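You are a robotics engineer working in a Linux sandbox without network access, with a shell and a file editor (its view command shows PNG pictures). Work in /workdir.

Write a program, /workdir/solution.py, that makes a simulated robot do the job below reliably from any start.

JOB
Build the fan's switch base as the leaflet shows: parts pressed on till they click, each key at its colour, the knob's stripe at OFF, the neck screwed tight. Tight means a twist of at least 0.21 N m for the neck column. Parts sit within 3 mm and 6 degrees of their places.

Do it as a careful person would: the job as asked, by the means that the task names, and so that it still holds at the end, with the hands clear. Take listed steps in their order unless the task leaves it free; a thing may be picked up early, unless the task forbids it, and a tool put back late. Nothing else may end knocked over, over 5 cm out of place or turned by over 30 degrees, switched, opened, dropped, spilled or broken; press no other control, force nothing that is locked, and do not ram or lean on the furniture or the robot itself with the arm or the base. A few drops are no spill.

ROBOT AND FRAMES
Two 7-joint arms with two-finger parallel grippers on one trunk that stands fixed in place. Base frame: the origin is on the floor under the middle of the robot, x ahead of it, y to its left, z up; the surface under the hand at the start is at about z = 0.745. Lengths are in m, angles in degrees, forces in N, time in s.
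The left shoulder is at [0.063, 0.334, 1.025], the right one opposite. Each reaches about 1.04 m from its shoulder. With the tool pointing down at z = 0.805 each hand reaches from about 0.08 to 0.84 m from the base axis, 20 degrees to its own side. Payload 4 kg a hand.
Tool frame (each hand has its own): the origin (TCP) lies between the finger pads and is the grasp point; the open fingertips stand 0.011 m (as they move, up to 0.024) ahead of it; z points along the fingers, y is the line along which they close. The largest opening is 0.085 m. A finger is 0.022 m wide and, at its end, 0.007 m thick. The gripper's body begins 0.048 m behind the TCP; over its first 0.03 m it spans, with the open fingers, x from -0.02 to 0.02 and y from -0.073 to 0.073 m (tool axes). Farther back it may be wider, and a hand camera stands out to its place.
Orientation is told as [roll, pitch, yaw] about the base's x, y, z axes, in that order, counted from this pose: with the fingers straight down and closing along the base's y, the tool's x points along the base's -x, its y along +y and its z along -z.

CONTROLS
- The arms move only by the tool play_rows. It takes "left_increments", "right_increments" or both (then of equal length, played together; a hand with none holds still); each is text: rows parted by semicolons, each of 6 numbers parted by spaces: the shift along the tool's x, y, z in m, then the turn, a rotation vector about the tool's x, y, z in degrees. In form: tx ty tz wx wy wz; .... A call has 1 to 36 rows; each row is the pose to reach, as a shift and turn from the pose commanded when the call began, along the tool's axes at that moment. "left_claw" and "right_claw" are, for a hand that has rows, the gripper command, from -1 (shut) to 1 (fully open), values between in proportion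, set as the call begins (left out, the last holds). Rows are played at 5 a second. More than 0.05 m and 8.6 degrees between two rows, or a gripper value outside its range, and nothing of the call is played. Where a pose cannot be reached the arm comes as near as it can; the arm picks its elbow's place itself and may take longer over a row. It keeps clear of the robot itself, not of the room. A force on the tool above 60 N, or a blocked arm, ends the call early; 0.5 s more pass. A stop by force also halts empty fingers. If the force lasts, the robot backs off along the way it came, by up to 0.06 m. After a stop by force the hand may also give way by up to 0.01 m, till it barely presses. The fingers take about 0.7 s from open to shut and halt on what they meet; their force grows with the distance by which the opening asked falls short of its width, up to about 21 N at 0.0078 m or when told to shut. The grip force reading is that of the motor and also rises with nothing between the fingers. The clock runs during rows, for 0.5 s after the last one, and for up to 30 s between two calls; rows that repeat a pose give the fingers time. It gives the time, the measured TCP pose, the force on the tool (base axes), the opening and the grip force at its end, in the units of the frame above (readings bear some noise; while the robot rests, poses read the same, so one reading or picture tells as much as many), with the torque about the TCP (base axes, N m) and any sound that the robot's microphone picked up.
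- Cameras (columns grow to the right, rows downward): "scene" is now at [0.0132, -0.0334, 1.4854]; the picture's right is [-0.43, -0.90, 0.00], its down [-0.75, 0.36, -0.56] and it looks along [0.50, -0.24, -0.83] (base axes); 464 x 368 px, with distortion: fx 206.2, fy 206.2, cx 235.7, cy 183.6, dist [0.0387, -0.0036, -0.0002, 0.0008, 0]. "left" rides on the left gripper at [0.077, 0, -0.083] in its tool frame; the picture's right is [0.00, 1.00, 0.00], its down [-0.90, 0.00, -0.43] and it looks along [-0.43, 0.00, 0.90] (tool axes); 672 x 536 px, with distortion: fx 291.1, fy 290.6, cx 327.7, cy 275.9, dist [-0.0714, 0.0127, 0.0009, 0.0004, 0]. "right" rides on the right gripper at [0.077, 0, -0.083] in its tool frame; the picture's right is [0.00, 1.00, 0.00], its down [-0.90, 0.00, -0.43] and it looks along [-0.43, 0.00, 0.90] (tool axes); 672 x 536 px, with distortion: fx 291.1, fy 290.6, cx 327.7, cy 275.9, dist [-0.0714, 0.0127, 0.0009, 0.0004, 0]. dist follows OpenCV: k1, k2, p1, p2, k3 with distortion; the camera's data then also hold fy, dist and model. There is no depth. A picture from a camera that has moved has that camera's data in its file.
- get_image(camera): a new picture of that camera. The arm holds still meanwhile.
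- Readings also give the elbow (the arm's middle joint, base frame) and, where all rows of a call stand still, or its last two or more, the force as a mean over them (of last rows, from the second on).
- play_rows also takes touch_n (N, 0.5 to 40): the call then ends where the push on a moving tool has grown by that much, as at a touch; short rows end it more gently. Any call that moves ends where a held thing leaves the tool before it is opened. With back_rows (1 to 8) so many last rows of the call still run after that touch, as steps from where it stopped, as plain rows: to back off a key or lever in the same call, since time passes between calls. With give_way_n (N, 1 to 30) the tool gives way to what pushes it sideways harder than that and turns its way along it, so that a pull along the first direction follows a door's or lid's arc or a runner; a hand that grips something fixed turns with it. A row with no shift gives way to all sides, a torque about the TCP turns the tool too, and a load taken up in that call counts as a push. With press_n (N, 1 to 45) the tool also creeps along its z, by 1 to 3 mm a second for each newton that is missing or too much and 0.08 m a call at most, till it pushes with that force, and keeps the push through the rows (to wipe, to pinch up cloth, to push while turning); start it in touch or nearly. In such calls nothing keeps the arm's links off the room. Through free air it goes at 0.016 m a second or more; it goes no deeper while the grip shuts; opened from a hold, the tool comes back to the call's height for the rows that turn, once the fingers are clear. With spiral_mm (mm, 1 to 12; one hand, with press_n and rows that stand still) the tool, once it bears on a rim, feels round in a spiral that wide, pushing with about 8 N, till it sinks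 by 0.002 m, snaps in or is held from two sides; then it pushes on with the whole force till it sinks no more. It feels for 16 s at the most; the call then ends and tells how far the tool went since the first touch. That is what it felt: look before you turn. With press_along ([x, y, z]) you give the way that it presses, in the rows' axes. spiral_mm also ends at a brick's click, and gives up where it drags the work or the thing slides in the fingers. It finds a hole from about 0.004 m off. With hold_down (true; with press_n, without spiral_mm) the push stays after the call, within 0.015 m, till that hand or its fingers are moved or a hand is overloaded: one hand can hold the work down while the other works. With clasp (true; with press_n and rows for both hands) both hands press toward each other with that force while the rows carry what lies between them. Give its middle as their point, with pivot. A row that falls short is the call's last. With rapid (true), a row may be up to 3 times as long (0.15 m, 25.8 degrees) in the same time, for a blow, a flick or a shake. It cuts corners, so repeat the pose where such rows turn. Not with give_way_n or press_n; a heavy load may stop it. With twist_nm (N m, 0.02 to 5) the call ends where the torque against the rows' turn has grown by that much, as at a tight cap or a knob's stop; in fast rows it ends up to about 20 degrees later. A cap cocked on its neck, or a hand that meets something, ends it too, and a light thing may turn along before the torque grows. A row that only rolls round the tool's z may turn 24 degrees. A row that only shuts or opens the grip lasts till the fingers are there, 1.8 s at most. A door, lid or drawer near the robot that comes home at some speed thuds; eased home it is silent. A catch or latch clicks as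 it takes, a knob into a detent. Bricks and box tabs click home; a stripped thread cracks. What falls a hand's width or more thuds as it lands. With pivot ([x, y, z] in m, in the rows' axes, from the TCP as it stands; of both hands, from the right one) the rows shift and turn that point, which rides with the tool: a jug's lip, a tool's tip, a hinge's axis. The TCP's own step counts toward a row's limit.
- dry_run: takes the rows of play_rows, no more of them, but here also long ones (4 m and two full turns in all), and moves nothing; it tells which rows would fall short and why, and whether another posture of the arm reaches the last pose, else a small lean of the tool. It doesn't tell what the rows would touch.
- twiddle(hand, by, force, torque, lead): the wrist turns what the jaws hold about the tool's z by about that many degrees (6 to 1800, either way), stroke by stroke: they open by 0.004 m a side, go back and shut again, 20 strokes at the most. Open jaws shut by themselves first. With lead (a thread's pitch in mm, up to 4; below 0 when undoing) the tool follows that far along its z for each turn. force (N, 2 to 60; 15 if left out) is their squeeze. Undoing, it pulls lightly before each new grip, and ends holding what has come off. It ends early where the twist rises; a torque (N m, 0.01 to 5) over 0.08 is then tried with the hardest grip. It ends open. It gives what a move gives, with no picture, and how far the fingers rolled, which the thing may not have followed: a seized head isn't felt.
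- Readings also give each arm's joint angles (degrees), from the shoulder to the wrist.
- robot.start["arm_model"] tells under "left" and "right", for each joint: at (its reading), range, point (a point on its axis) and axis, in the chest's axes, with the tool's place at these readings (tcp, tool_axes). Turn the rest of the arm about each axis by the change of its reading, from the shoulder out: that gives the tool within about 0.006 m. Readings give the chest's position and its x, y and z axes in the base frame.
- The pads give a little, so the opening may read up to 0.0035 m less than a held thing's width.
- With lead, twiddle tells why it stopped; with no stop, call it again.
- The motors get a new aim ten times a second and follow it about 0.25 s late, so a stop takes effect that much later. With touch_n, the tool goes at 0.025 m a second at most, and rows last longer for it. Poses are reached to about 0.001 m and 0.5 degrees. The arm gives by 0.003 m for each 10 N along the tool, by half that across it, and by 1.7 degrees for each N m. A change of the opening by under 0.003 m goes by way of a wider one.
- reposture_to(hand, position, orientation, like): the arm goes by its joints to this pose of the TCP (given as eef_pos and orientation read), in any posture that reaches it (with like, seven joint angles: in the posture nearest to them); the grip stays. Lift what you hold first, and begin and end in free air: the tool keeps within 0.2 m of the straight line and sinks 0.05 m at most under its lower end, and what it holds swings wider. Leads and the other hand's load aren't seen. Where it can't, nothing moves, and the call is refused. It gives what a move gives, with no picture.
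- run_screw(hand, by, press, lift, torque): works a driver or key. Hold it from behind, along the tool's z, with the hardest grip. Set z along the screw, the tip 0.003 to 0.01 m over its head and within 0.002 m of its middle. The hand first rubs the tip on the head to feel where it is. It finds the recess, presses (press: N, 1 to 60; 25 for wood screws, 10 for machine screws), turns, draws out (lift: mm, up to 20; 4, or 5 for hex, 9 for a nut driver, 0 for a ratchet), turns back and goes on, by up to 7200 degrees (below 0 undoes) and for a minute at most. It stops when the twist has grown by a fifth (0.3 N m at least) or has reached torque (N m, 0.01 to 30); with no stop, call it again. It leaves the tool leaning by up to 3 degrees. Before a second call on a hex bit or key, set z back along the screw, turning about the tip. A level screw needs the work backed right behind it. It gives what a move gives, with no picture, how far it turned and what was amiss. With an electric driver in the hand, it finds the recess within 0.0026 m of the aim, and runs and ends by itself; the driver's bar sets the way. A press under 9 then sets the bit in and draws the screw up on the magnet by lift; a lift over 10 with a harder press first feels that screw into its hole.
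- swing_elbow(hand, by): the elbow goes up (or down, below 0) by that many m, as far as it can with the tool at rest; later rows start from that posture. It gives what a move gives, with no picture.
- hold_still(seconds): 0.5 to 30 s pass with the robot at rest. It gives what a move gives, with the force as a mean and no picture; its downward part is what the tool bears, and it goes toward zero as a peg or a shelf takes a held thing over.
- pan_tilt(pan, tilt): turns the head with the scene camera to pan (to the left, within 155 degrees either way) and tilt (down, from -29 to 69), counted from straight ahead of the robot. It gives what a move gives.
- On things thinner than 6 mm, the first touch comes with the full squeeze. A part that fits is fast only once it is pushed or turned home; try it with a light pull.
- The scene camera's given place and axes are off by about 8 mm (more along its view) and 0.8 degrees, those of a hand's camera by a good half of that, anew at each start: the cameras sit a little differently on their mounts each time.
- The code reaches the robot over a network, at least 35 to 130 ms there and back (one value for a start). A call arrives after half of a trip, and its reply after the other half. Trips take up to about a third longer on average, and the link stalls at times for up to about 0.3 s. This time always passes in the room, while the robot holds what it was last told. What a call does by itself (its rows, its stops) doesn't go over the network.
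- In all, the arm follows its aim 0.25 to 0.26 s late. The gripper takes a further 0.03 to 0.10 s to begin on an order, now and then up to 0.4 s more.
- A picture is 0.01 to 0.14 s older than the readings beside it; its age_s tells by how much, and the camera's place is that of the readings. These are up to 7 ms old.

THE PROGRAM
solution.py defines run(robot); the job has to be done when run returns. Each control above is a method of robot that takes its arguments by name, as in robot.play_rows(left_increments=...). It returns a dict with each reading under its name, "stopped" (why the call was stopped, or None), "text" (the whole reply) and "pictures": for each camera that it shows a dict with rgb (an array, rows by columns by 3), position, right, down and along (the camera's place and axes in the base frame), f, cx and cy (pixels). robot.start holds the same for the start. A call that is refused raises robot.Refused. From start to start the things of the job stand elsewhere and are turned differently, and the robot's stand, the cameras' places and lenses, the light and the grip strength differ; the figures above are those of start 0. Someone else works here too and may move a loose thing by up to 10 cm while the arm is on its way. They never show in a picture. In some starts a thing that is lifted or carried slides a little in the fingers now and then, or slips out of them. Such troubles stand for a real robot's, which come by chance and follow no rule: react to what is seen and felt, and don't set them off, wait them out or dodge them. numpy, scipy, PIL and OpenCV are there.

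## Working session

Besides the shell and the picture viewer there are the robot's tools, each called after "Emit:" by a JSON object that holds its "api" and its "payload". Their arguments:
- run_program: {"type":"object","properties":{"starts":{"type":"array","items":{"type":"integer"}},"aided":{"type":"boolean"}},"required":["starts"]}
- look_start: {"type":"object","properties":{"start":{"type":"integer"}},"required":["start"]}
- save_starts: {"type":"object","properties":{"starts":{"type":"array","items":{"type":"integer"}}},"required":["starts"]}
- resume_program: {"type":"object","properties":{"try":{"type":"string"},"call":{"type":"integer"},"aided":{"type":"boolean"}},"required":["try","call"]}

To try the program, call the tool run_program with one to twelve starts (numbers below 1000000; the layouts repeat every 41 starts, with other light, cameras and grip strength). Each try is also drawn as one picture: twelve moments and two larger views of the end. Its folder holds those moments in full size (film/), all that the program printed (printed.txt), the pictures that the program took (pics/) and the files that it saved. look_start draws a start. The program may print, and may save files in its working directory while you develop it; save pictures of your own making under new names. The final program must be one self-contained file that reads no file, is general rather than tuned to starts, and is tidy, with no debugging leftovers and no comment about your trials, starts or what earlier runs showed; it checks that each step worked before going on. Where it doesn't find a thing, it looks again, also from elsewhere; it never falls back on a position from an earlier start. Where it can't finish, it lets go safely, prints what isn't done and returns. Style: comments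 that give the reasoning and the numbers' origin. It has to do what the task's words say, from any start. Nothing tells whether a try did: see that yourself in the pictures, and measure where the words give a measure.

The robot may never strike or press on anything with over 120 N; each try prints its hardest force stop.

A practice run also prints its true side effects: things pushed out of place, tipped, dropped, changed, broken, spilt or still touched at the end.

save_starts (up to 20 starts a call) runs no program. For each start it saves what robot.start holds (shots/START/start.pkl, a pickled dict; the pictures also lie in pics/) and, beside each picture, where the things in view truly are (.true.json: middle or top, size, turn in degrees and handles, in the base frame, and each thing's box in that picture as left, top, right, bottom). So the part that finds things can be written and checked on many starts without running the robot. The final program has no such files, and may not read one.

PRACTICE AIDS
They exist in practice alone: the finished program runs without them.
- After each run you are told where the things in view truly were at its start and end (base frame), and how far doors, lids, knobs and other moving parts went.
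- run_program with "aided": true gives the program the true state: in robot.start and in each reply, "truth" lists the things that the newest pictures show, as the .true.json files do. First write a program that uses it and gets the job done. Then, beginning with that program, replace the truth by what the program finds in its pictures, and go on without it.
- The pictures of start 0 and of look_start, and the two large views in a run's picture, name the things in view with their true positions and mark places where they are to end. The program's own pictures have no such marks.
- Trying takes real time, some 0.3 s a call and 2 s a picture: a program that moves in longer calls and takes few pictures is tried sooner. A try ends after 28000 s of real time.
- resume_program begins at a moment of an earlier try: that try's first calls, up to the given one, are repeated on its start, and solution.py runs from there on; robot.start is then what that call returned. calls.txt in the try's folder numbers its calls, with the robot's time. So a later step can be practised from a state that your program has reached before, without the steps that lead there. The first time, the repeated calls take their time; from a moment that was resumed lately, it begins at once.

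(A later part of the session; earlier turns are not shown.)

```bash
cd /workdir; sed -n 1,290p src/70_job.py
```

```text
# ----------------------------------------------------------------------------------------------
# Keeping track of the bench
# ----------------------------------------------------------------------------------------------
SHIFTED = (3, 3, 0, 0, 0, 2)        # how far off a guess of the foot's pose may be, see `fit`
FOOT_SEEN = 0.42                    # the share of its edges: a true fit finds 0.45 to 0.8, one off along an axis under 0.4


class Lookout:
    """Moves the working hand about and keeps the scene up to date from its pictures."""

    def __init__(self, hand, parts):
        self.hand = hand
        self.foot, self.leaflet = Thing("foot", FOOT), Thing("leaflet", LEAFLET)
        self.loose = sorted(parts, key=lambda part: -np.prod(part.shape.hi - part.shape.lo))     # a big thing, once found, explains look-alikes on it
        self.scene = Scene(self.foot, [self.leaflet] + self.loose)

    def go(self, goal, opening=None):
        hand = self.hand
        rows = route(hand, Room(self.scene, hand.load), goal, max(hand.width, opening or 0))
        hand.set_elbow_for(rows)
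        hand.move(rows, opening)

    def picture_from(self, T):
        self.go(T, None if self.hand.load else OPEN)
        return self.hand.picture()

    def look(self, place, size, side=0, left_out=()):
        """A picture of a place, a little aslant; `side` is how far round from the robot's side."""
        sight = leaning(heading(place - self.hand.shoulder) + side, 30 if side else 15)
        return self.picture_from(viewpoint(self.hand, self.scene, place, size, sight, left_out))

    def survey(self, offset=0):
        """Up to six overlapping pictures of the whole bench, from above the leaflet's height."""
        views = []
        for radius, distance, lean, bearings in ((0.46, 0.38, 0, (-28, 8, 44)), (0.8, 0.4, 24, (34, 6, -22))):
            for bearing in np.add(bearings, offset):
                place = np.r_[self.hand.shoulder[:2], TABLE] + turn(EZ, bearing) @ EX * radius
                T = viewing(place, distance, tool_axes(180 + bearing, leaning(bearing, lean)))
                if self.hand.way(self.hand.aim, T):
                    views.append(self.picture_from(T))
        return views

    def get_bearings(self):
        """Find everything. The foot's many edges, seen from four sides, also tell how the camera
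        sits on the hand, which takes the error of later fits from about 6 mm down to 0.5."""
        hand, scene, foot = self.hand, self.scene, self.foot
        for offset in (0, 9, -9):
            hand.mount_error = np.eye(4)
            views = self.survey(offset)
            places = at_height(grid((0.4, -0.7), (0.9, 0.05), 0.005), TABLE).reshape(-1, 3)        # mostly bare wood
            hand.wood = np.median(np.vstack([look_up(v.rgb, v.project(places))[v.shows(v.project(places))] for v in views]), 0)
            T = scene.search(Thing("foot", FOOT_HULL, period=180), views)[0]
            if T is None:
                continue
            T = pose(np.r_[T[:2, 3], TABLE + BOARD_THICKNESS], turn(EZ, heading(T[:3, 0])))
            for yaw, lean, distance in ((95, 22, 0.25), (170, -18, 0.25), (265, 22, 0.25), (225, -10, 0.22)):
                views.append(self.picture_from(viewing(T[:3, 3] + 0.02 * EZ, distance, tool_axes(yaw, leaning(yaw, lean)))))
            T = fit(FOOT_HULL, T, views, (16, 12, 8, 5, 3, 3), (20, 20, 0, 0, 0, 10), tint="teal", calibrate=hand)[0]
            T = max((fit(FOOT, T @ pose(R=turn(EZ, yaw)), views[6:], (2,), (1, 1, 0, 0, 0, 1)) for yaw in (0, 180)), key=lambda f: f[1])[0]
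            T, share = fit(FOOT, T, views, (2, 2, 1.5, 1.5, 1.5, 1.5), (10, 10, 0, 0, 0, 5), calibrate=hand)
            if share > 0.45:
                break
        else:
            raise Trouble("the foot is not to be found")
        foot.T, hand.rack = T, RACK + T[:3, 3] * [1, 1, 0]
        scene.board = fit(BOARD, shifted(T, -BOARD_THICKNESS * EZ), views, (4, 3, 2), (10, 10, 0, 0, 0, 3))[0]
        self.leaflet.T = scene.find_leaflet(foot, views)
        self.search_missing(views)
        scene.map_bench(views)

    def search_missing(self, views):
        for part in self.loose:
            if part.T is None:
                T, merit = self.scene.search(part, views)
                part.T = T if merit > FOUND - 0.1 else None         # a close look has the last word

    def spot(self, part, views):
        """Find a part anew in these close pictures, the last being the newest. Says whether it lies as
        was thought; its pose becomes None if it is not there at all."""
        scene, before = self.scene, part.T
        T, merit = scene.search(part, views, part.middle, 0.012)
        if T is not None and not scene.blends(part, T) and score(scene.evidence(part, views[-1:]), T[None])[0] < UNSURE + 0.1:
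            merit = 0
        newest = views if part.astray else views[-1:]
        if merit < SURE and (wider := scene.search(part, newest, part.middle, 0.13))[1] > merit + 0.05:
            (T, merit), views = wider, newest
        part.T = part.right_way_round(scene.measure(part, T, views), views) if merit > FOUND else None
        return part.T is not None and part.apart(before) < 0.004

    def check_others(self, view, busy):
        """Someone may have moved a part: drop those that this picture shows to be gone, and seek them in it."""
        for part in self.loose:
            if part is not busy and part.T is not None and score(self.scene.evidence(part, [view]), part.T[None])[0] < 0.15:
                T, merit = self.scene.search(part, [view], part.middle, 0.13)
                part.T = T if merit > FOUND else None

    def find(self, part):
        """Look at a part from near by, seeking it ever farther if it is not where it was. Gives the pictures:
        one will do for a part on the bench, but the height and slant of a stray one take three."""
        last = None if part.T is None else part.T.copy()
        for side, size, offset in ((0, 0, None), (0, 0.13, None), (90, 0.1, None), (-90, 0.1, None), (0, 0, 0), (0, 0, 12), (0, 0, -12)):
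            if offset is not None:
                self.search_missing(self.survey(offset))
            elif size and last is not None:
                part.T = last
                self.spot(part, [self.look(part.middle, size, side, [part])])
            for _ in range(2):
                if part.T is not None:
                    aimed_at = part.middle
                    views = [self.look(aimed_at, part.shape.radius, side + more, [part]) for more in (100, -100, 0)[0 if part.astray else 2:]]
                    self.check_others(views[-1], part)
                    self.spot(part, views)
                    if part.T is not None and np.linalg.norm(part.middle - aimed_at) < 0.04:
                        return views
            part.T = None
        raise Trouble("it is not to be found")

    def fit_foot(self, views, T, shape=None, left_out=None):
        """The foot stands loose and shifts as parts go in. Its edges run only 3 mm apart, so the fit is begun
        from several places round T, and in doubt from ever more along each of its axes. Gives the pose and
        the share of its edges that were found."""
        shape, hiding = shape or self.foot.shape, self.scene.hiding(self.foot, T, self.hand.load, left_out)
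        line = 3 * MM * np.arange(-8, 9)[:, None]
        for offsets in (np.vstack([[0, 0], circle(3 * MM, n=6)]), line * [1, 0], line * [0, 1], line * [1, 0], line * [0, 1]):
            T = max((fit(shape, T @ pose(np.r_[xy, 0]), views, (3, 2), SHIFTED, hiding) for xy in offsets), key=lambda f: f[1])[0]
            T, share = fit(shape, T, views, (2, 1.5, 1.5), SHIFTED, hiding)
            if share > FOOT_SEEN + 0.08:
                break
        return T, share

    def track_foot(self, view):
        """Fit the foot in this close picture; in doubt, seek it from higher up. Says whether the close fit holds."""
        foot = self.foot
        T, share = self.fit_foot([view], foot.T)
        if share > FOOT_SEEN:
            foot.T = T
            return True
        self.hand.slide(0.07 * EZ)
        for side in (0, 90, -90):
            views, starts = [self.look(foot.middle, 0.15, side, [foot])], [foot.T]
            if (T := self.scene.search(foot, views, foot.middle, 0.13)[0]) is not None:
                starts.append(pose(np.r_[T[:2, 3], self.scene.floor(T[:2, 3])], turn(EZ, heading(T[:3, 0]))))
            T, share = max((self.fit_foot(views, start) for start in starts), key=lambda f: f[1])
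            if share > FOOT_SEEN:
                close, share = self.fit_foot([view], T)
                agreed = share > 0.25 and gap(close, T) < 0.003
                foot.T = close if agreed else T
                return agreed
        raise Trouble("the foot is not to be found")

    def add_to_foot(self, part, seat):
        self.foot.shape = self.foot.shape.joined(part.shape, seat)
        if part.shape is PANEL:
            self.foot.tint, self.scene.deck = "white", seat[2, 3] + 8.8 * MM
        self.loose.remove(part)
        self.scene.things.remove(part)


# ----------------------------------------------------------------------------------------------
# The job
# ----------------------------------------------------------------------------------------------
CLICK_FORCES = (12, 16)     # N. Parts click at 8 to 12 N, and slide in the fingers from about 19
TIGHT = (0.28, 0.28, 0.28, 0.25, 0.23)      # N m: a third above the 0.21 asked, about what the pads can pass on
PITCH = 1.25                # mm, of the neck's thread


class Job:
    """The right hand reaches everything, so it does all the work and the left keeps out of its way."""

    def __init__(self, robot):
        readings = dict(robot.start)
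        self.hand, self.idle = Hand(robot, "right", readings), Hand(robot, "left", readings)
        self.inside, self.keys, self.outside = make_parts()
        self.to_do = self.inside + self.keys + self.outside
        self.lookout = Lookout(self.hand, self.to_do)
        self.scene, self.foot, self.go = self.lookout.scene, self.lookout.foot, self.lookout.go
        self.landmarks, self.held_width = None, 0.0         # how the held part looked, and how wide it was, when taken

    def build(self):
        for hand in (self.idle, self.hand):         # first up, over anything that may be on the bench
            if hand.aim[2, 3] < 1.04:
                hand.slide((1.05 - hand.aim[2, 3]) * EZ, 0.04)
        self.idle.move(route(self.idle, Room(self.scene), pose((0.3, 0.42, 1.1), tool_axes(80)), OPEN))
        self.lookout.get_bearings()
        for part in self.inside:
            self.assemble(part)
        self.read_key_places()
        outer = [key for key in self.keys if self.levers(key)]
        for part in outer:
            self.assemble(part)
        self.click_together(outer)
        for part in [key for key in self.keys if key not in outer] + self.outside:
            self.assemble(part)

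    def assemble(self, part):
        """Take a part and fit it. Each time it is put down for a better grasp, or lost, is one try."""
        for _ in range(16):
            try:
                grasp = self.take(part)
                if grasp.seat is not None and self.seat(part, grasp):
                    if self.finish(part, grasp.seat):
                        self.to_do.remove(part)
                    self.lookout.add_to_foot(part, grasp.seat)
                    return
                self.put_down(part, grasp.rest)
            except Trouble as trouble:
                print(f"{part.name}: {trouble}")
                self.back_off()
        raise Trouble(f"the {part.name} could not be fitted")

    # --- taking and putting down ---
    def take(self, part):
        hand, lookout = self.hand, self.lookout
        views = lookout.find(part)
        for _ in range(3):          # a last look from just above it, as it may have been moved meanwhile
            grasp = choose_grasp(hand, self.scene, part, self.foot.T)
            up = grasp.way_up(part.T) * self.rise_over(part, grasp.at(part.T), grasp.opening)
            self.go(hand.drawn_in(shifted(grasp.at(part.T), up)), grasp.opening)
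            views = views[-3:] + [hand.picture()]
            if lookout.spot(part, views):
                break
            if part.T is None or part.apart(hand.aim @ inv(grasp.tool), up) > 0.02:
                raise Trouble("it is no longer where it was")
        else:
            raise Trouble("it is not clear how it lies")
        T = grasp.at(part.T)
        over = hand.drawn_in(shifted(T, 0.8 * up))
        hand.play(between(hand.aim, over, 0.004) + between(over, T, 0.004), touch_n=4)
        miss = apply(inv(T), hand.pose[:3, 3])
        if np.linalg.norm(miss) > 3.5 * MM:
            raise Trouble("the fingers met something on their way down")
        hand.set_opening(0)
        if not -0.004 < hand.width - grasp.grip.width < (0.035 if grasp.skew else 0.003):
            hand.set_opening(grasp.opening)
            raise Trouble("the fingers did not close on its faces")
        # The fingers centre it between them; along their faces it stays as far off as they landed.
        hand.load, hand.held_at = part, shifted(inv(grasp.tool), -apply(inv(T), hand.pose[:3, 3]) * [1, 0, 1])
        part.astray, self.held_width = True, hand.width
        self.note_hold()
        hand.slide(0.025 * EZ, 0.01)
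        return grasp

    def rise_over(self, part, T, opening):
        """How far the hand must rise from T for its fingertips to be well above the part."""
        tips = apply(T, np.c_[rectangle(-0.011, 0.011, -opening / 2, opening / 2), np.full(4, fingertip(opening))])
        return max(apply(part.T, part.shape.corners)[:, 2].max() - tips[:, 2].min() + 0.012, 0.03)

    def open_round(self, part):
        """Open the fingers as wide as there is room for."""
        hand, room = self.hand, Room(self.scene, part)
        openings = np.minimum(hand.width + np.array([14, 9, 6, 4.5]) * MM, OPEN)
        hand.set_opening(next((w for w in openings if room.beside(hand.pose, w) > MM), openings[-1]))

    def leave(self, part):
        """Draw the open fingers off the part the way they came."""
        hand = self.hand
        hand.unload()
        hand.slide(unit(EZ - hand.aim[2, 1] * hand.aim[:3, 1]) * self.rise_over(part, hand.aim, hand.width), 0.012)

    def put_down(self, part, rest):
        hand = self.hand
        if self.lower_to(shifted(choose_rest(hand, self.scene, part, rest), 0.010 * EZ)):
            hand.feel(-0.032 * EZ, 2, 0.002)
        self.open_round(part)
        self.leave(part)
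        part.astray = False

    def lower_to(self, T):
        """Carry the held part to there. It may slide down the fingers on the way, so it comes in
        high and goes the last stretch by feel. Says whether it got there untouched."""
        hand = self.hand
        self.go(hand.drawn_in(shifted(T, 0.025 * EZ)))
        return not hand.play([hand.drawn_in(T) for T in between(hand.aim, T, 0.003)], touch_n=3)

    def back_off(self):
        """After trouble: get clear, and put down what is still held."""
        hand = self.hand
        try:
            hand.play(between(hand.aim, shifted(hand.aim, np.clip(TABLE + 0.18 - hand.aim[2, 3], 0.002, 0.04) * EZ), 0.008))
            if hand.load:
                self.put_down(hand.load, UPRIGHT)
        except Trouble:
            if hand.load:           # no better place: set it down on whatever is below
                hand.feel(-0.15 * EZ, 2, 0.004)
                self.open_round(hand.load)
                self.leave(hand.load)

    # --- fitting ---
```

```bash
cd /workdir; sed -n 291,540p src/70_job.py; cat dev/tail.py
```

```text
    def seat(self, part, grasp):
        """Bring the held part down into its place. False if it is better put down and taken anew."""
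        hand = self.hand

        def over_seat(height, aside=0.0):
            return shifted(self.foot.T @ grasp.seat @ inv(hand.held_at), height * EZ + aside * self.foot.T[:3, 1])

        for _ in range(3):
            # The panel would hide the foot from above its place, so the look is taken from before it.
            T, room = over_seat(part.catch + 0.010, -0.13 * (part.shape is PANEL)), Room(self.scene, part)
            while part.shape is PANEL and room.free(T, hand.width, part, hand.held_at) < 0.01:
                T = shifted(T, 0.01 * EZ)
            if not self.lower_to(T) or abs(hand.width - self.held_width) > 2.5 * MM:
                hand.held_at = shifted(hand.held_at, 0.015 * EZ)        # it has slid off its faces, or the foot was moved
                hand.slide(0.025 * EZ, 0.005)
                self.lookout.track_foot(hand.picture())
                return False
            view = hand.picture()
            if not self.check_hold(view):
                return False
            if self.lookout.track_foot(view):
                if gap(hand.aim, over_seat(part.catch + 0.010)) > 0.008:
                    self.go(over_seat(part.catch + 0.008))
                if self.insert(part, over_seat):
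                    return True
                hand.slide((part.catch + 0.010) * EZ, 0.003)
        return False

    def note_hold(self):
        """While the part still lies as it was found, note where its edges show: a point on either side
        of each, in tool axes, and the colour step between the two."""
        hand = self.hand
        view = hand.picture().with_load()
        if hand.load.shape is KNOB:
            hand.held_at = hand.held_at @ pose(R=turn(EZ, stripe_turn(view, hand.pose @ hand.held_at) or 0))
        _, points, rate, offset, strength = match_edges(view, hand.load.shape, hand.pose @ hand.held_at, 2.5)
        pixel = rate / (rate ** 2).sum(1, keepdims=True)
        pairs = np.array([points + (offset + side)[:, None] * pixel for side in (-0.7, 0.7)])[:, strength > 0.4]
        self.landmarks = apply(inv(hand.pose), pairs), colour_step(view, pairs[:, None])[0], hand.held_at

    def check_hold(self, view):
        """See whether those edges have moved. A part that has slid a little along the fingers, or a round one
        that has spun in them, is allowed for; says False if it has tipped or slid far. A slide along the
        line of sight hardly shows, so for a key, with its narrow socket, little is too far."""
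        hand, part = self.hand, self.hand.load
        pairs, before, hand.held_at = self.landmarks
        spun = stripe_turn(view, hand.pose @ hand.held_at) if part.shape is KNOB else 0
        if spun is None:
            return False
        ways = list(itertools.product(range(-3, 4), np.arange(0, 14, 0.5), (0, -2, 2, -4, 4, -7, 7, -10, 10, -15, 15), [0]))
        if part.shape is PANEL:
            ways += itertools.product((-1, 0, 1), range(5), [0], np.arange(-10, 10, 0.25))
        ways, pad = np.array(ways), (fingertip(hand.width) - 0.008) * EZ        # mm along the tool's x and z, degrees about its y and z
        slides = np.array([shifted(turned(np.eye(4), turn(EY, tip) @ turn(EZ, spin - spun), pad), [x * MM, 0, z * MM])
                           for x, z, tip, spin in ways])
        kept = np.minimum(colour_step(view, np.array([place_all(hand.pose @ slides, side) for side in pairs])), before) / (before + 3)
        merit = kept.sum(1) * (1 - np.abs(ways) @ [0.015, 0.002, 0.008, 0.008])         # weight draws a part down, and seldom aside
        best, still = merit.argmax(), np.abs(ways).sum(1).argmin()
        best = best if merit[best] > merit[still] + 3 + 0.04 * len(before) else still
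        hand.held_at = slides[best] @ hand.held_at
        return abs(ways[best, 2]) < 3 and np.hypot(*ways[best, :2]) < (2 if part in self.keys else 7)

    def sink(self, part, over_seat):
        """Lower the part by feel. Where it lands on a rim, the hand feels round for the way in; that
        must not be done to a part that is in, as it would drag the foot along."""
        hand = self.hand
        down = 0.0075 if part.shape is NECK else 0.003      # the neck comes to rest on its thread, 4.5 mm up

        def height():
            return hand.pose[2, 3] - over_seat(0)[2, 3]

        start = over_seat(part.catch + 0.005)
        hand.play(between(hand.aim, start, 0.002) + [start], touch_n=2.5)
        for _ in range(3):
            if not hand.feel(-(height() + 0.006) * EZ, 2.5, 0.002) and not hand.clicks:
                return False
            if height() < down or hand.clicks:
                return True
            if height() > part.catch + 0.006:
                return False
            if not hand.play([hand.aim] * 4, press_n=8, spiral_mm=3) and height() > down + 0.0012:
                return False
            if height() < down + 0.0012 or hand.clicks:
                return True
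        return False

    def peck(self, part, over_seat):
        """Lower a key or the knob. Feeling round sideways may spring the part below out of its catches, so
        from a rim it is lifted and set down anew, at the likeliest spot that no landing has ruled out.
        The aim is good to about 1.2 mm, and a chamfer draws the part in from about as far."""
        hand, seat = self.hand, over_seat(0)
        spots = at_height(grid((-4, -4), (4.1, 4.1), 0.25), 0.0) * MM
        chance = np.exp(-(spots ** 2).sum(2) / (2 * (1.2 * MM) ** 2))
        over, rim, deepest = (part.catch + 0.003) * EZ, 0.0, np.inf
        for _ in range(16):
            lifted, start = shifted(hand.aim, max(seat[2, 3] + over[2] - hand.aim[2, 3], 0) * EZ), shifted(seat, over)
            rows = [lifted] + between(lifted, start, 0.002) + between(start, shifted(start, -(over[2] + 0.006) * EZ), 0.001)
            stopped = hand.play(rows, touch_n=3.5)          # with what the late stop adds, still short of the 8 N that click
            landed = (hand.pose - seat)[:3, 3]
            if not stopped or landed[2] > part.catch + 0.006:
                return False
            if landed[2] < max(0.003, rim - 0.7 * part.catch):
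                return True
            rim = max(rim, landed[2])
            if landed[2] < deepest - 0.3 * MM:      # on the chamfer, perhaps: push again from here
                over, deepest = landed, landed[2]
            else:
                ruled_out = max(1.1 * MM - (rim - landed[2]), 0.4 * MM)
                chance *= 1 - 0.97 * np.exp(-(np.abs(spots - landed)[..., :2].max(2) / ruled_out) ** 4)
                over, deepest = spots.reshape(-1, 3)[cv2.GaussianBlur(chance, (0, 0), 2).argmax()] + (rim + 0.002) * EZ, rim
        return False

    def levers(self, part):
        """An outer key, pressed by itself, levers the switch block out of its catches."""
        return part in self.keys and abs(part.seat[0]) > 0.03

    def insert(self, part, over_seat):
        """Lower the held part, push it home and open the fingers. False, with the part still held, if it has to
        be lifted off again: after a pop, only a push through a loose part takes the one below back into its catches."""
        hand, hand.clicks = self.hand, 0
        rides = part in self.keys or part.shape is KNOB
        clicks = 1 + (rides and hand.sprung)
        if not (self.peck if rides else self.sink)(part, over_seat):
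            return False
        if part.shape is NECK:
            return True
        if not self.levers(part):
            self.push(CLICK_FORCES[:1] if part.button is None else CLICK_FORCES, clicks)
        self.open_round(part)
        if part.button is not None and hand.clicks and hand.sprung and not self.levers(part):
            hand.set_opening(0)
            return False
        return True

    def finish(self, part, seat):
        """Leave the part and see that it is in: by its click, or else in a picture. Says whether it is done with."""
        hand = self.hand
        if part.shape is NECK:
            return self.screw(part)
        self.leave(part)
        clicked = hand.clicks and not hand.sprung and not self.levers(part)
        if not clicked or part.shape is KNOB:
            self.inspect(part, seat)
        if not clicked and part.button is not None and not self.levers(part):
            self.press_home(part, seat)
        return not self.levers(part)

    def push(self, forces, clicks):
        """Push down, harder each time, till so many clicks were heard. The arm gives 0.55 mm for each newton."""
        hand = self.hand
        for force in forces:
            more = force - max(hand.reading("force")[2], 0)         # a call that ran out of rows leaves its push on
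            if hand.clicks < clicks and more > 1:
                hand.feel(-(0.005 + 0.00055 * more) * EZ, more, 0.0012)

    def press(self, tips, opening, forces, clicks):
        """Push with the fingertips at this pose in the foot's frame."""
        hand = self.hand
        T = self.foot.T @ shifted(tips, fingertip(opening) * EZ)
        self.go(shifted(T, 0.03 * EZ))
        hand.move(between(hand.aim, shifted(T, 0.028 * EZ), 0.01) * 3, opening)
        hand.move(between(hand.aim, shifted(T, 0.006 * EZ), 0.008))
        hand.feel(-0.012 * EZ, 1.5, 0.001)
        self.push(forces, clicks)
        hand.slide(0.035 * EZ, 0.012)

    def press_home(self, part, seat):
        """Click a part in with the shut fingertips, which can push harder than a grip holds."""
        hand, hand.clicks = self.hand, 0
        for forces in ((16, 20), (20, 26), (26,)):
            self.press(pose(apply(seat, part.button), self.foot.T[:3, :3].T @ hand.aim[:3, :3]), 0.0, forces, 1)
            if hand.clicks and not hand.sprung:
                return
            self.inspect(part, seat)
        raise Trouble("it does not click")

    def click_together(self, keys):
        """The outer keys were only set on. Pressed at once, one under each fingertip, they have no leverage
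        on the block. Should it spring out all the same, the next key takes it home again."""
        hand, hand.clicks = self.hand, 0
        tops = [key.seat + key.button for key in keys]
        clicks = len(keys) + hand.sprung
        for tips, opening in ((np.mean(tops, 0), 0.080), (np.mean(tops, 0), 0.080), (tops[0], 0.0), (tops[1], 0.0)):
            self.press(pose(tips, tool_axes(-90)), opening, (20, 26, 32) if opening else CLICK_FORCES, clicks)
            if hand.clicks >= len(keys):
                self.to_do = [part for part in self.to_do if part not in keys]
                return
            self.lookout.track_foot(hand.picture())

    def screw(self, neck):
        """Turn the neck down its thread, some four turns, and say whether it came tight. One call manages
        about two turns. Should the pads slip before the first torque is reached, a lower one will do."""
        hand, turned_by, tight = self.hand, 0, False
        hand.unload()
        for torque in TIGHT:
            reply = hand.call("twiddle", hand=hand.name, by=max(1700 - turned_by, 200), force=30, torque=torque, lead=1.2 * PITCH)
            turned_by += reply["fingers rolled"]
            if "twist" in (reply["stopped"] or ""):
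                if tight := turned_by > 900:
                    break
                hand.call("twiddle", hand=hand.name, by=-60, force=30)      # too soon: ease a crossed thread
        hand.aim = hand.pose
        hand.set_opening(0.045)
        hand.slide(self.rise_over(neck, hand.aim, hand.width) * EZ, 0.012)
        return tight

    def inspect(self, part, seat):
        """A picture from where the hand is: the part has to be in its place in the foot."""
        view = self.hand.picture()
        T, share = self.lookout.fit_foot([view], self.foot.T, self.foot.shape.joined(part.shape, seat), part)
        self.foot.T = T if share > FOOT_SEEN else self.foot.T
        part.T, edges = self.scene.refine(part, self.foot.T @ seat, [view], (3, 2, 1.5), (2, 2, 0, 0, 0, 3))
        colours = score(self.scene.evidence(part, [view]), part.T[None])[0]         # says nothing where it is of the foot's colour
        if colours < FOUND and (colours < 0.2 or edges < 0.35) or part.apart(self.foot.T @ seat) > 0.003:
            raise Trouble("it is not in its place")

    def read_key_places(self):
        """Each key goes above the patch of its colour on the panel."""
        places = np.array([(x, COLOUR_MARK_Y, 38.8) for x in KEY_PLACES]) * MM
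        spots = places[:, None] + at_height(grid((-8, -2), (9, 3), 2).reshape(-1, 2), 0.0) * MM
        for side in (0, 60, -60):
            view = self.lookout.look(apply(self.foot.T, places.mean(0)), 0.08, side, [self.foot])
            if self.lookout.track_foot(view):
                pixels = view.project(apply(self.foot.T, spots))
                match = np.array([(look_up(view.tint(key.tint), pixels) / 255 * view.shows(pixels)).mean(1) for key in self.keys])
                order = max(itertools.permutations(range(4)), key=lambda order: match[range(4), order].sum())
                if np.sort(match[range(4), order])[1] > 0.5:        # three clear patches settle the fourth
                    for key, i in zip(self.keys, order):
                        key.seat[0] = places[i, 0]
                    return
        raise Trouble("the colours on the panel cannot be read")

    def withdraw(self):
        """Leave the work with the hand empty and well clear of it."""
        if self.hand.load:
            self.back_off()
        self.go(pose(self.hand.shoulder + [0.4, -0.12, 0], tool_axes(170)), OPEN)


def run(robot):
    job = Job(robot)
    for step in (job.build, job.withdraw):
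        try:
            step()
        except Trouble as trouble:
            print(f"Stopped: {trouble}.")
    print("Not fitted: " + ", ".join(part.name for part in job.to_do) + "." if job.to_do else "The switch base is built.")
# ---------------- practice only: logging ----------------
import pickle as _pk, time as _time, traceback as _tb
np.set_printoptions(precision=1,suppress=True,linewidth=250)
class _Rec:
    def __init__(s,robot):
        s.r=robot;s.Refused=robot.Refused;s.start=robot.start;s.f=open('log.pkl','wb');s.keep('start',{},robot.start,0)
    def keep(s,n,k,r,t):
        r=dict(r);r['pictures']={c:{a:b for a,b in p.items() if a!='rgb'} for c,p in r.get('pictures',{}).items()};r.pop('text',0)
        _pk.dump((n,k,r,t),s.f);s.f.flush()
    def __getattr__(s,n):
        def call(**k):
            t=_time.time()
            try: out=getattr(s.r,n)(**k)
            except s.Refused as e: s.keep(n,k,{'refused':str(e)},0);raise
            s.keep(n,k,out,_time.time()-t);return out
        return call
_S=dict(f=None,n=0,clock=0,truth={},job=None,pic=0)
_NAME={'iron ballast weight':'weight','top panel':'panel','key switch block':'switch block','clockwork timer':'timer','neck column':'neck','timer knob':'knob','lamp lens':'lens','desk fan foot':'foot'}
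def _say(*a): print(f"{_S['n']:3d} {_S['clock']:5.0f}",*a,file=_S['f'],flush=True)
def _vs(th,T=None):
    T=th.T if T is None else T
    if T is None: return 'None'
    m=apply(T,th.shape.middle);txt=f"at {m*1000} yaw {heading(T[:3,0]):.1f} tilt {angle(T[:3,2],EZ):.0f}"
    L=[t for t in _S['truth'] if _NAME.get(t['name'],t['name'])==th.name or (t['name']=='speed key' and th.name.endswith(' key'))]
    if L:
        t=min(L,key=lambda t:np.linalg.norm(t['centre']-m));p=th.period or 1e-9
        e=(m-t['centre'])*1000
        if th.name=='foot': e=(T[:3,3]-[*t['centre'][:2],t['foot_top_z'][0]])*1000
        txt+=f" | ERR {e} dyaw {(heading(T[:3,0])-t['yaw']+p/2)%p-p/2:.1f} true tilt {t['tilt']}"
    return txt
def _wrap(owner,name,after=None,before=None):
    g=globals();f=g[name] if owner is None else getattr(owner,name)
    def w(*a,**k):
        if before: _say(before(*a,**k))
        t=_time.process_time();r=f(*a,**k);t=_time.process_time()-t
        if after:
            x=after(r,*a,**k)
            if x: _say(x+(f' ({t:.1f}s)' if t>1.5 else ''))
        return r
    if owner is None: g[name]=w
    else: setattr(owner,name,w)
def _call(r,h,control,**k):
    _S['n']+=1;_S['clock']=r.get('clock',_S['clock'])
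    if 'truth' in r and control=='get_image': _S['truth']=r['truth']
    if control=='get_image': _S['pic']+=1;return f"  picture {_S['pic']}"
    o={a:b for a,b in k.items() if 'incre' not in a and a not in('hand','like','position','orientation')};rows=k.get(h.name+'_increments','').count(';')+1
    st=(r.get('stopped') or '');st='TOUCH '+st[11:17] if 'as was asked' in st else st[:110]
    ex={a:r[a] for a in ('heard','fingers rolled') if r.get(a)}
    J=h.reading('joint angles')
    return f"  {control[:5]} x{rows} {o or ''} p={h.pose[:3,3]*1000} F={h.reading('force')} w={h.width*1000:.1f} q6,7={J[5]:.0f},{J[6]:.0f} sw={swivel_of(h.chain(np.radians(J))[2]):.0f} rk={h.off_rack(*h.chain(np.radians(J))[2][1::2]):.2f} {st} {ex or ''}".replace('right_claw','claw')
_wrap(Hand,'call',_call)
_wrap(Scene,'search',lambda r,s,th,v,near=None,within=0:f"    search {th.name} n={len(v)} w={within} -> {r[1]:.2f} {_vs(th,r[0]) if r[0] is not None else None}")
_wrap(Lookout,'spot',lambda r,s,p,v:f"   spot {p.name} same={r} {_vs(p)}")
_wrap(Lookout,'fit_foot',lambda r,s,*a:f"   foot share {r[1]:.2f} {_vs(s.foot,r[0])}")
_wrap(Lookout,'get_bearings',lambda r,s:f"bearings mount {s.hand.mount_error[:3,3]*1000} {np.degrees(rotvec(s.hand.mount_error[:3,:3]))} wood {s.hand.wood} foot {_vs(s.foot)} leaflet {s.leaflet.T is not None} cloth {len(s.scene.cloth)} bench {len(s.scene.bench)}")
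_wrap(None,'choose_grasp',lambda g,h,s,p,f:f"   grasp {'SEAT' if g.seat is not None else 'UP' if g.rest is UPRIGHT else 'LYING'} w={g.grip.width*1000:.0f} open={g.opening*1000:.0f} lean={angle(g.tool[:3,2],-EZ):.0f} skew={g.skew} cost={g.cost:.1f} tip={(g.tool[:3,3]+fingertip(g.grip.width)*g.tool[:3,2])*1000} room={1000*room_to_take(Room(s,p),p,g,g.opening):.1f}")
_wrap(Job,'assemble',before=lambda j,p:f"=== {p.name}")
for _n in ('take','put_down','seat','finish','back_off','press_home','screw','withdraw','read_key_places','click_together'): _wrap(Job,_n,before=lambda *a,_n=_n:f" -- {_n}")
def _hold(r,j,v):
    h=j.hand;m=h.held_at@inv(j.landmarks[2]);T=h.pose@h.held_at
    return f"   hold ok={r} n={len(j.landmarks[1])} moved {m[:3,3]*1000} {np.degrees(rotvec(m[:3,:3]))} {_vs(h.load,T)}"
_wrap(Job,'check_hold',_hold)
_wrap(Job,'sink',lambda r,j,p,o:f"   sink {r} off {(j.hand.pose[:3,3]-o(0)[:3,3])*1000}")
_wrap(Job,'peck',lambda r,j,p,o:f"   peck {r} off {(j.hand.pose[:3,3]-o(0)[:3,3])*1000}")
_wrap(Job,'push',lambda r,j,*f:f"   push {j.hand.clicks} sprung {j.hand.sprung}")
_wrap(Scene,'refine',lambda r,s,th,T,v,re_,doubt=None:f"   edges {r[1]:.2f} colours {score(s.evidence(th,v),r[0][None])[0]:.2f}" if doubt==(2,2,0,0,0,3) else None)
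_wrap(Job,'inspect',lambda r,j,p,s:f"   inspect ok apart {1000*p.apart(j.foot.T@s):.1f} {_vs(p)}")
_FIT=[]
_wrap(Lookout,'add_to_foot',lambda r,s,p,seat:_FIT.append((p.name,seat)))
_print=print
def print(*a,**k):
    if 'file' not in k: _say('!!!',*a);a=[str(x)[:150] for x in a]
    _print(*a,**k)
_run=run
def run(robot):
    _S['f']=open('steps.txt','w')
    try: _run(robot if hasattr(type(robot),'replay') else _Rec(robot))
    except Exception: _say(_tb.format_exc());raise
```

```bash
cd /workdir; cat dev/build.py; cat dev/edit.py; cat dev/pall.sh; awk 'length>135 {print FILENAME": "FNR": "length}' src/*.py; awk 'length>120' src/*.py | wc -l; python --version
```

```text
# python dev/build.py [extra.py]  -> solution.py (src + optional practice-only tail)
import sys,glob
txt=''.join(open(f).read() for f in sorted(glob.glob('/workdir/src/*.py')))
import re
txt=re.sub(r'\n{4,}','\n\n\n',txt)
for e in sys.argv[1:]: txt+='\n\n'+open(e).read()
open('/workdir/solution.py','w').write(txt)
def sub(p,*pairs):
    p='/workdir/'+p;s=open(p).read()
    for a,b in pairs:
        assert s.count(a)==1,(p,a,s.count(a));s=s.replace(a,b)
    open(p,'w').write(s)
def cut(p,a,b,new):
    p='/workdir/'+p;s=open(p).read();assert s.count(a)==1,(a,s.count(a));i=s.index(a);j=s.index(b,i+1)
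    open(p,'w').write(s[:i]+new+s[j:])
cd /workdir/dev; export OMP_NUM_THREADS=1; python p1.py $(seq 0 2 40) > /tmp/a.txt 2>&1 & python p1.py $(seq 1 2 39) > /tmp/b.txt 2>&1; wait; cat /tmp/a.txt /tmp/b.txt | sort -n
src/20_models.py: 41: 138
src/20_models.py: 42: 138
src/20_models.py: 60: 137
src/20_models.py: 69: 138
src/20_models.py: 73: 141
src/20_models.py: 90: 138
src/20_models.py: 91: 140
src/40_scene.py: 292: 142
src/45_parts.py: 50: 142
src/45_parts.py: 74: 140
src/45_parts.py: 75: 145
src/45_parts.py: 78: 141
src/70_job.py: 16: 150
src/70_job.py: 61: 139
src/70_job.py: 103: 137
src/70_job.py: 112: 142
src/70_job.py: 343: 136
99
Python 3.13.15
```

```bash
cd /workdir; awk 'length>125 {print FILENAME":"FNR":"length": "$0}' src/*.py | cut -c5-
```

```text
10_geometry.py:246:133:         return Shape(self.solids + [s.placed(T) for s in other.solids], self.marks + [m.placed(T) for m in other.marks], spacing=2.5)
20_models.py:31:127:         ribs.append(box(*sorted((x + s * half_x, x + s * (half_x + 2.5))), y - half_y - 2.5, y + half_y + 2.5, 10, 16, "teal"))
20_models.py:41:138:         solids += [box(*sorted((s * 82.2, s * 85)), -69, 69, 0, 35.8, "teal"), box(*sorted((s * 85, s * 88.5)), -71, 71, 0, 29.5, "teal"),
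20_models.py:42:138:                    box(-79, 79, *sorted((s * 72.2, s * 75)), 0, 35.8, "teal"), box(-81, 81, *sorted((s * 75, s * 78.5)), 0, 29.5, "teal")]
20_models.py:56:132: TIMER = Shape([box(-24, 24, -20, 20, 0, 21, "white"), cone(4.4, 4.4, 21, 30, "grey", (4, 0)), cone(3, 3, 30, 40.5, "grey", (4, 0))],
20_models.py:60:137:               [Mark(rectangle(-52.7, 52.7, -51, -39), 8.8, "dark"), Mark(circle(5.8, 56, 20, 16), 8.8), Mark(circle(5.9, 0, 40, 16), 21)]
20_models.py:61:132:               + [Mark(rectangle(x - 11.6, x + 11.6, COLOUR_MARK_Y - 4.1, COLOUR_MARK_Y + 4.1), 8.8) for x in KEY_PLACES], spacing=3)
20_models.py:69:138:                        Solid(rectangle(-11.3, 11.3, -13.8, 13.8, 1.5), rectangle(-10.2, 10.2, -12.7, 12.7, 0.5), 12.5, 14, colour, None)])
20_models.py:71:134: LEAFLET = Shape([Solid(rectangle(-210, 210, -3, 4), rectangle(-210, 210, 127, 134), 0, 265, "white"),   # the sheet leans on its stand
20_models.py:73:141: FOOT_HULL = Shape([box(-88.5, 88.5, -78.5, 78.5, 0, 29.5, "teal", radius=8), box(-85, 85, -75, 75, 29.5, 35.8, "teal", radius=5)], spacing=4)
20_models.py:90:138:              Solid(rectangle(-14, 14, 0, knuckle), rectangle(-14, 14, h, h + 32), t - 80, t - 47), box(-20, 20, 0, knuckle, -100, t - 80)]
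20_models.py:91:140:     body = [box(-20, 20, 0, 42, -78, -48), box(-45, 45, 0, 45, -330, -78), box(-57, 101, 0, 24, -120, -81), box(-45, 87, 0, 46, -165, -120)]
30_view.py:22:130:         self.free = self.past_fingers = self.framed     # where neither the hand nor its load is in the way; where the hand is not
30_view.py:36:134:         logs = np.log(cv2.GaussianBlur(self.rgb.astype(np.float32), (0, 0), 0.6) + 10) - np.log(self.hand.wood + 10, dtype=np.float32)
30_view.py:59:132:             cuts = front[:, None] + (behind - front[:, None]) * ((0.01 - front[:, None, 2:]) / (behind[:, 2:] - front[:, None, 2:]))
30_view.py:134:131:     colours = np.mean([np.atleast_3d(sample(image, line + k * along[:, None])) for k in (-1.2, 0, 1.2)], 0) * (0.15 if tint else 1)
40_scene.py:201:128:             best = sorted((i[scores[i].argmax()] for i in np.split(np.arange(len(tries)), len(kept))), key=lambda i: -scores[i])
40_scene.py:226:127:         return thing.tint == self.foot.tint == "white" and self.support(thing, apply(T, thing.shape.middle)[:2]) > TABLE + 0.02
40_scene.py:235:128:             rims = np.array([at_height(rim * (size[:2] / 2 + pad), size[2]) for pad in (-2.5 * MM, 1.5 * MM)]) @ turn(EZ, yaw).T
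40_scene.py:250:126:         low, high = AREA if near is None else (near[:2] - within - thing.shape.radius, near[:2] + within + thing.shape.radius)
40_scene.py:263:132:             T, edges = self.refine(thing, T, [e.view for e in showing], reaches, LOOSE if thing.astray and showing[1:] else RESTING)
40_scene.py:265:126:             return colour + 0.6 * edges + 0.03 * (T[2, 2] > 0.7), T, colour, showing        # in doubt, a thing stands upright
40_scene.py:274:129:             fits.append(polished(turned(T, turn(thing.resting(T)[2] @ T[:3, :3].T, 180), apply(T, thing.shape.middle)), showing))
40_scene.py:278:126:             best = max(best, polished(nudged(best[1], step, apply(best[1], thing.shape.middle)), showing), key=lambda f: f[0])
40_scene.py:292:142:             line = 3 * cv2.blur(edge, (1, 105), borderType=cv2.BORDER_CONSTANT) - 2 * cv2.blur(edge, (1, 125), borderType=cv2.BORDER_CONSTANT)
40_scene.py:332:130:         flat = self.settle(thing, (align(loose[:3, :3] @ thing.resting(loose)[2], EZ) @ loose[:3, :3])[None], middle[None, :2])[0]
45_parts.py:13:132:         self.face = np.array([(0, y * length, z * (z1 - z0)) for y, z in grid((-0.45, -0.45), (0.5, 0.5), 0.1).reshape(-1, 2)]) * MM
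45_parts.py:50:142:             spot, ring = (view.project(apply(T, at_height(xy * MM, z))) for xy in (grid((-4.5, -3), (5, 4), 1.5).reshape(-1, 2), circle(8.5)))
45_parts.py:74:140:         Part("weight", WEIGHT, upright + ON_SIDES[2:3], 180, [Grip(0, 36, 70, 0, 22), Grip(90, 70, 36, 0, 22)], (-46, 26, 10), 19, 5, None),
45_parts.py:75:145:         Part("capacitor", CAPACITOR, upright + lying, 180, [Grip(0, 36, 13, 0, 19), Grip(90, 13, 36, 0, 19)], (0, -2, 10), 6, 7.5, (0, 0, 18.7)),
45_parts.py:76:130:         Part("switch block", BLOCK, upright + ON_SIDES[:2], 360, [Grip(90, 20, 60, 0, 18), Grip(0, 43, 9, 18, 34, (0, -3), True)],
45_parts.py:78:141:         Part("timer", TIMER, upright + ON_SIDES, 360, [Grip(0, 48, 40, 0, 21), Grip(90, 40, 48, 0, 21)], (52, 20, 10), 6, 7.5, (4, 0, 40.5)),
45_parts.py:81:128:     keys = [Key(f"{colour} key", shape, upright + lying + ON_SIDES[2:3], 180, [Grip(90, 28, 23, 0, 13), Grip(0, 23, 28, 0, 13)],
60_plan.py:74:129:         heights.append(next((z for z in T[2, 3] + np.arange(0, 0.35, 0.01) if free(raised(T, z)) >= wanted or T is start), None))
60_plan.py:78:126:     needs = np.maximum(needs, np.maximum(np.r_[needs[1:], 0], np.r_[0, needs[:-1]]))       # rise a row early, sink a row late
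60_plan.py:100:132:         if cost < least and hand.reaches(T, 3) and room.free(T, hand.width if hand.load else OPEN, hand.load, hand.held_at) > 0.022:
60_plan.py:102:133:             hidden = [other.shape.blocks(apply(inv(other.T), around), apply(inv(other.T), eye)) for other in scene.others(*left_out)]
60_plan.py:177:133:                         yield Grasp(grip, tool, cost + extra + abs(hand.wrist_angles(foot @ seat @ tool)[1] - roll) / 400, seat=seat)
60_plan.py:178:126:             better = turn(closing, -90 * np.sign(lean)) if present is OVERTURNED else UPRIGHT       # a quarter turn at a time
60_plan.py:179:128:             for rest, delay in {0: (better, 5), int(present is not better): (present, 5 if present is better else 14)}.values():
60_plan.py:184:129:                             yield Grasp(grip, tool, cost + extra + delay + angle(rest @ fingers, -EZ) / 60, rest=rest, skew=skew)
60_plan.py:229:126:     spots = scene.bench[np.abs(np.linalg.norm(scene.bench - hand.shoulder[:2], axis=1) - 0.53) < 0.14 - part.shape.radius / 3]
60_plan.py:239:131:         tools = [pose(apply(T, part.shape.middle) - 0.012 * leaning(toward, lean), tool_axes(toward + roll, leaning(toward, lean)))
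60_plan.py:241:131:         return all(hand.reaches(tool, 2) and room.beside(tool, OPEN) > 0.008 and room.under(tool, OPEN) > -0.006 for tool in tools)
60_plan.py:243:134:     spots = (spot for spot in spots[good][np.argsort(cost[good])] if hand.reaches(pose(np.r_[spot, TABLE + 0.05], tool_axes(180)), 4))
70_job.py:16:150:         self.loose = sorted(parts, key=lambda part: -np.prod(part.shape.hi - part.shape.lo))     # a big thing, once found, explains look-alikes on it
70_job.py:53:127:             hand.wood = np.median(np.vstack([look_up(v.rgb, v.project(places))[v.shows(v.project(places))] for v in views]), 0)
70_job.py:61:139:             T = max((fit(FOOT, T @ pose(R=turn(EZ, yaw)), views[6:], (2,), (1, 1, 0, 0, 0, 1)) for yaw in (0, 180)), key=lambda f: f[1])[0]
70_job.py:84:126:         if T is not None and not scene.blends(part, T) and score(scene.evidence(part, views[-1:]), T[None])[0] < UNSURE + 0.1:
70_job.py:103:137:         for side, size, offset in ((0, 0, None), (0, 0.13, None), (90, 0.1, None), (-90, 0.1, None), (0, 0, 0), (0, 0, 12), (0, 0, -12)):
70_job.py:112:142:                     views = [self.look(aimed_at, part.shape.radius, side + more, [part]) for more in (100, -100, 0)[0 if part.astray else 2:]]
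70_job.py:126:126:         for offsets in (np.vstack([[0, 0], circle(3 * MM, n=6)]), line * [1, 0], line * [0, 1], line * [1, 0], line * [0, 1]):
70_job.py:127:130:             T = max((fit(shape, T @ pose(np.r_[xy, 0]), views, (3, 2), SHIFTED, hiding) for xy in offsets), key=lambda f: f[1])[0]
70_job.py:343:136:         ways, pad = np.array(ways), (fingertip(hand.width) - 0.008) * EZ        # mm along the tool's x and z, degrees about its y and z
70_job.py:346:134:         kept = np.minimum(colour_step(view, np.array([place_all(hand.pose @ slides, side) for side in pairs])), before) / (before + 3)
70_job.py:347:132:         merit = kept.sum(1) * (1 - np.abs(ways) @ [0.015, 0.002, 0.008, 0.008])         # weight draws a part down, and seldom aside
70_job.py:486:130:             reply = hand.call("twiddle", hand=hand.name, by=max(1700 - turned_by, 200), force=30, torque=torque, lead=1.2 * PITCH)
70_job.py:503:131:         colours = score(self.scene.evidence(part, [view]), part.T[None])[0]         # says nothing where it is of the foot's colour
70_job.py:515:130:                 match = np.array([(look_up(view.tint(key.tint), pixels) / 255 * view.shows(pixels)).mean(1) for key in self.keys])
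```

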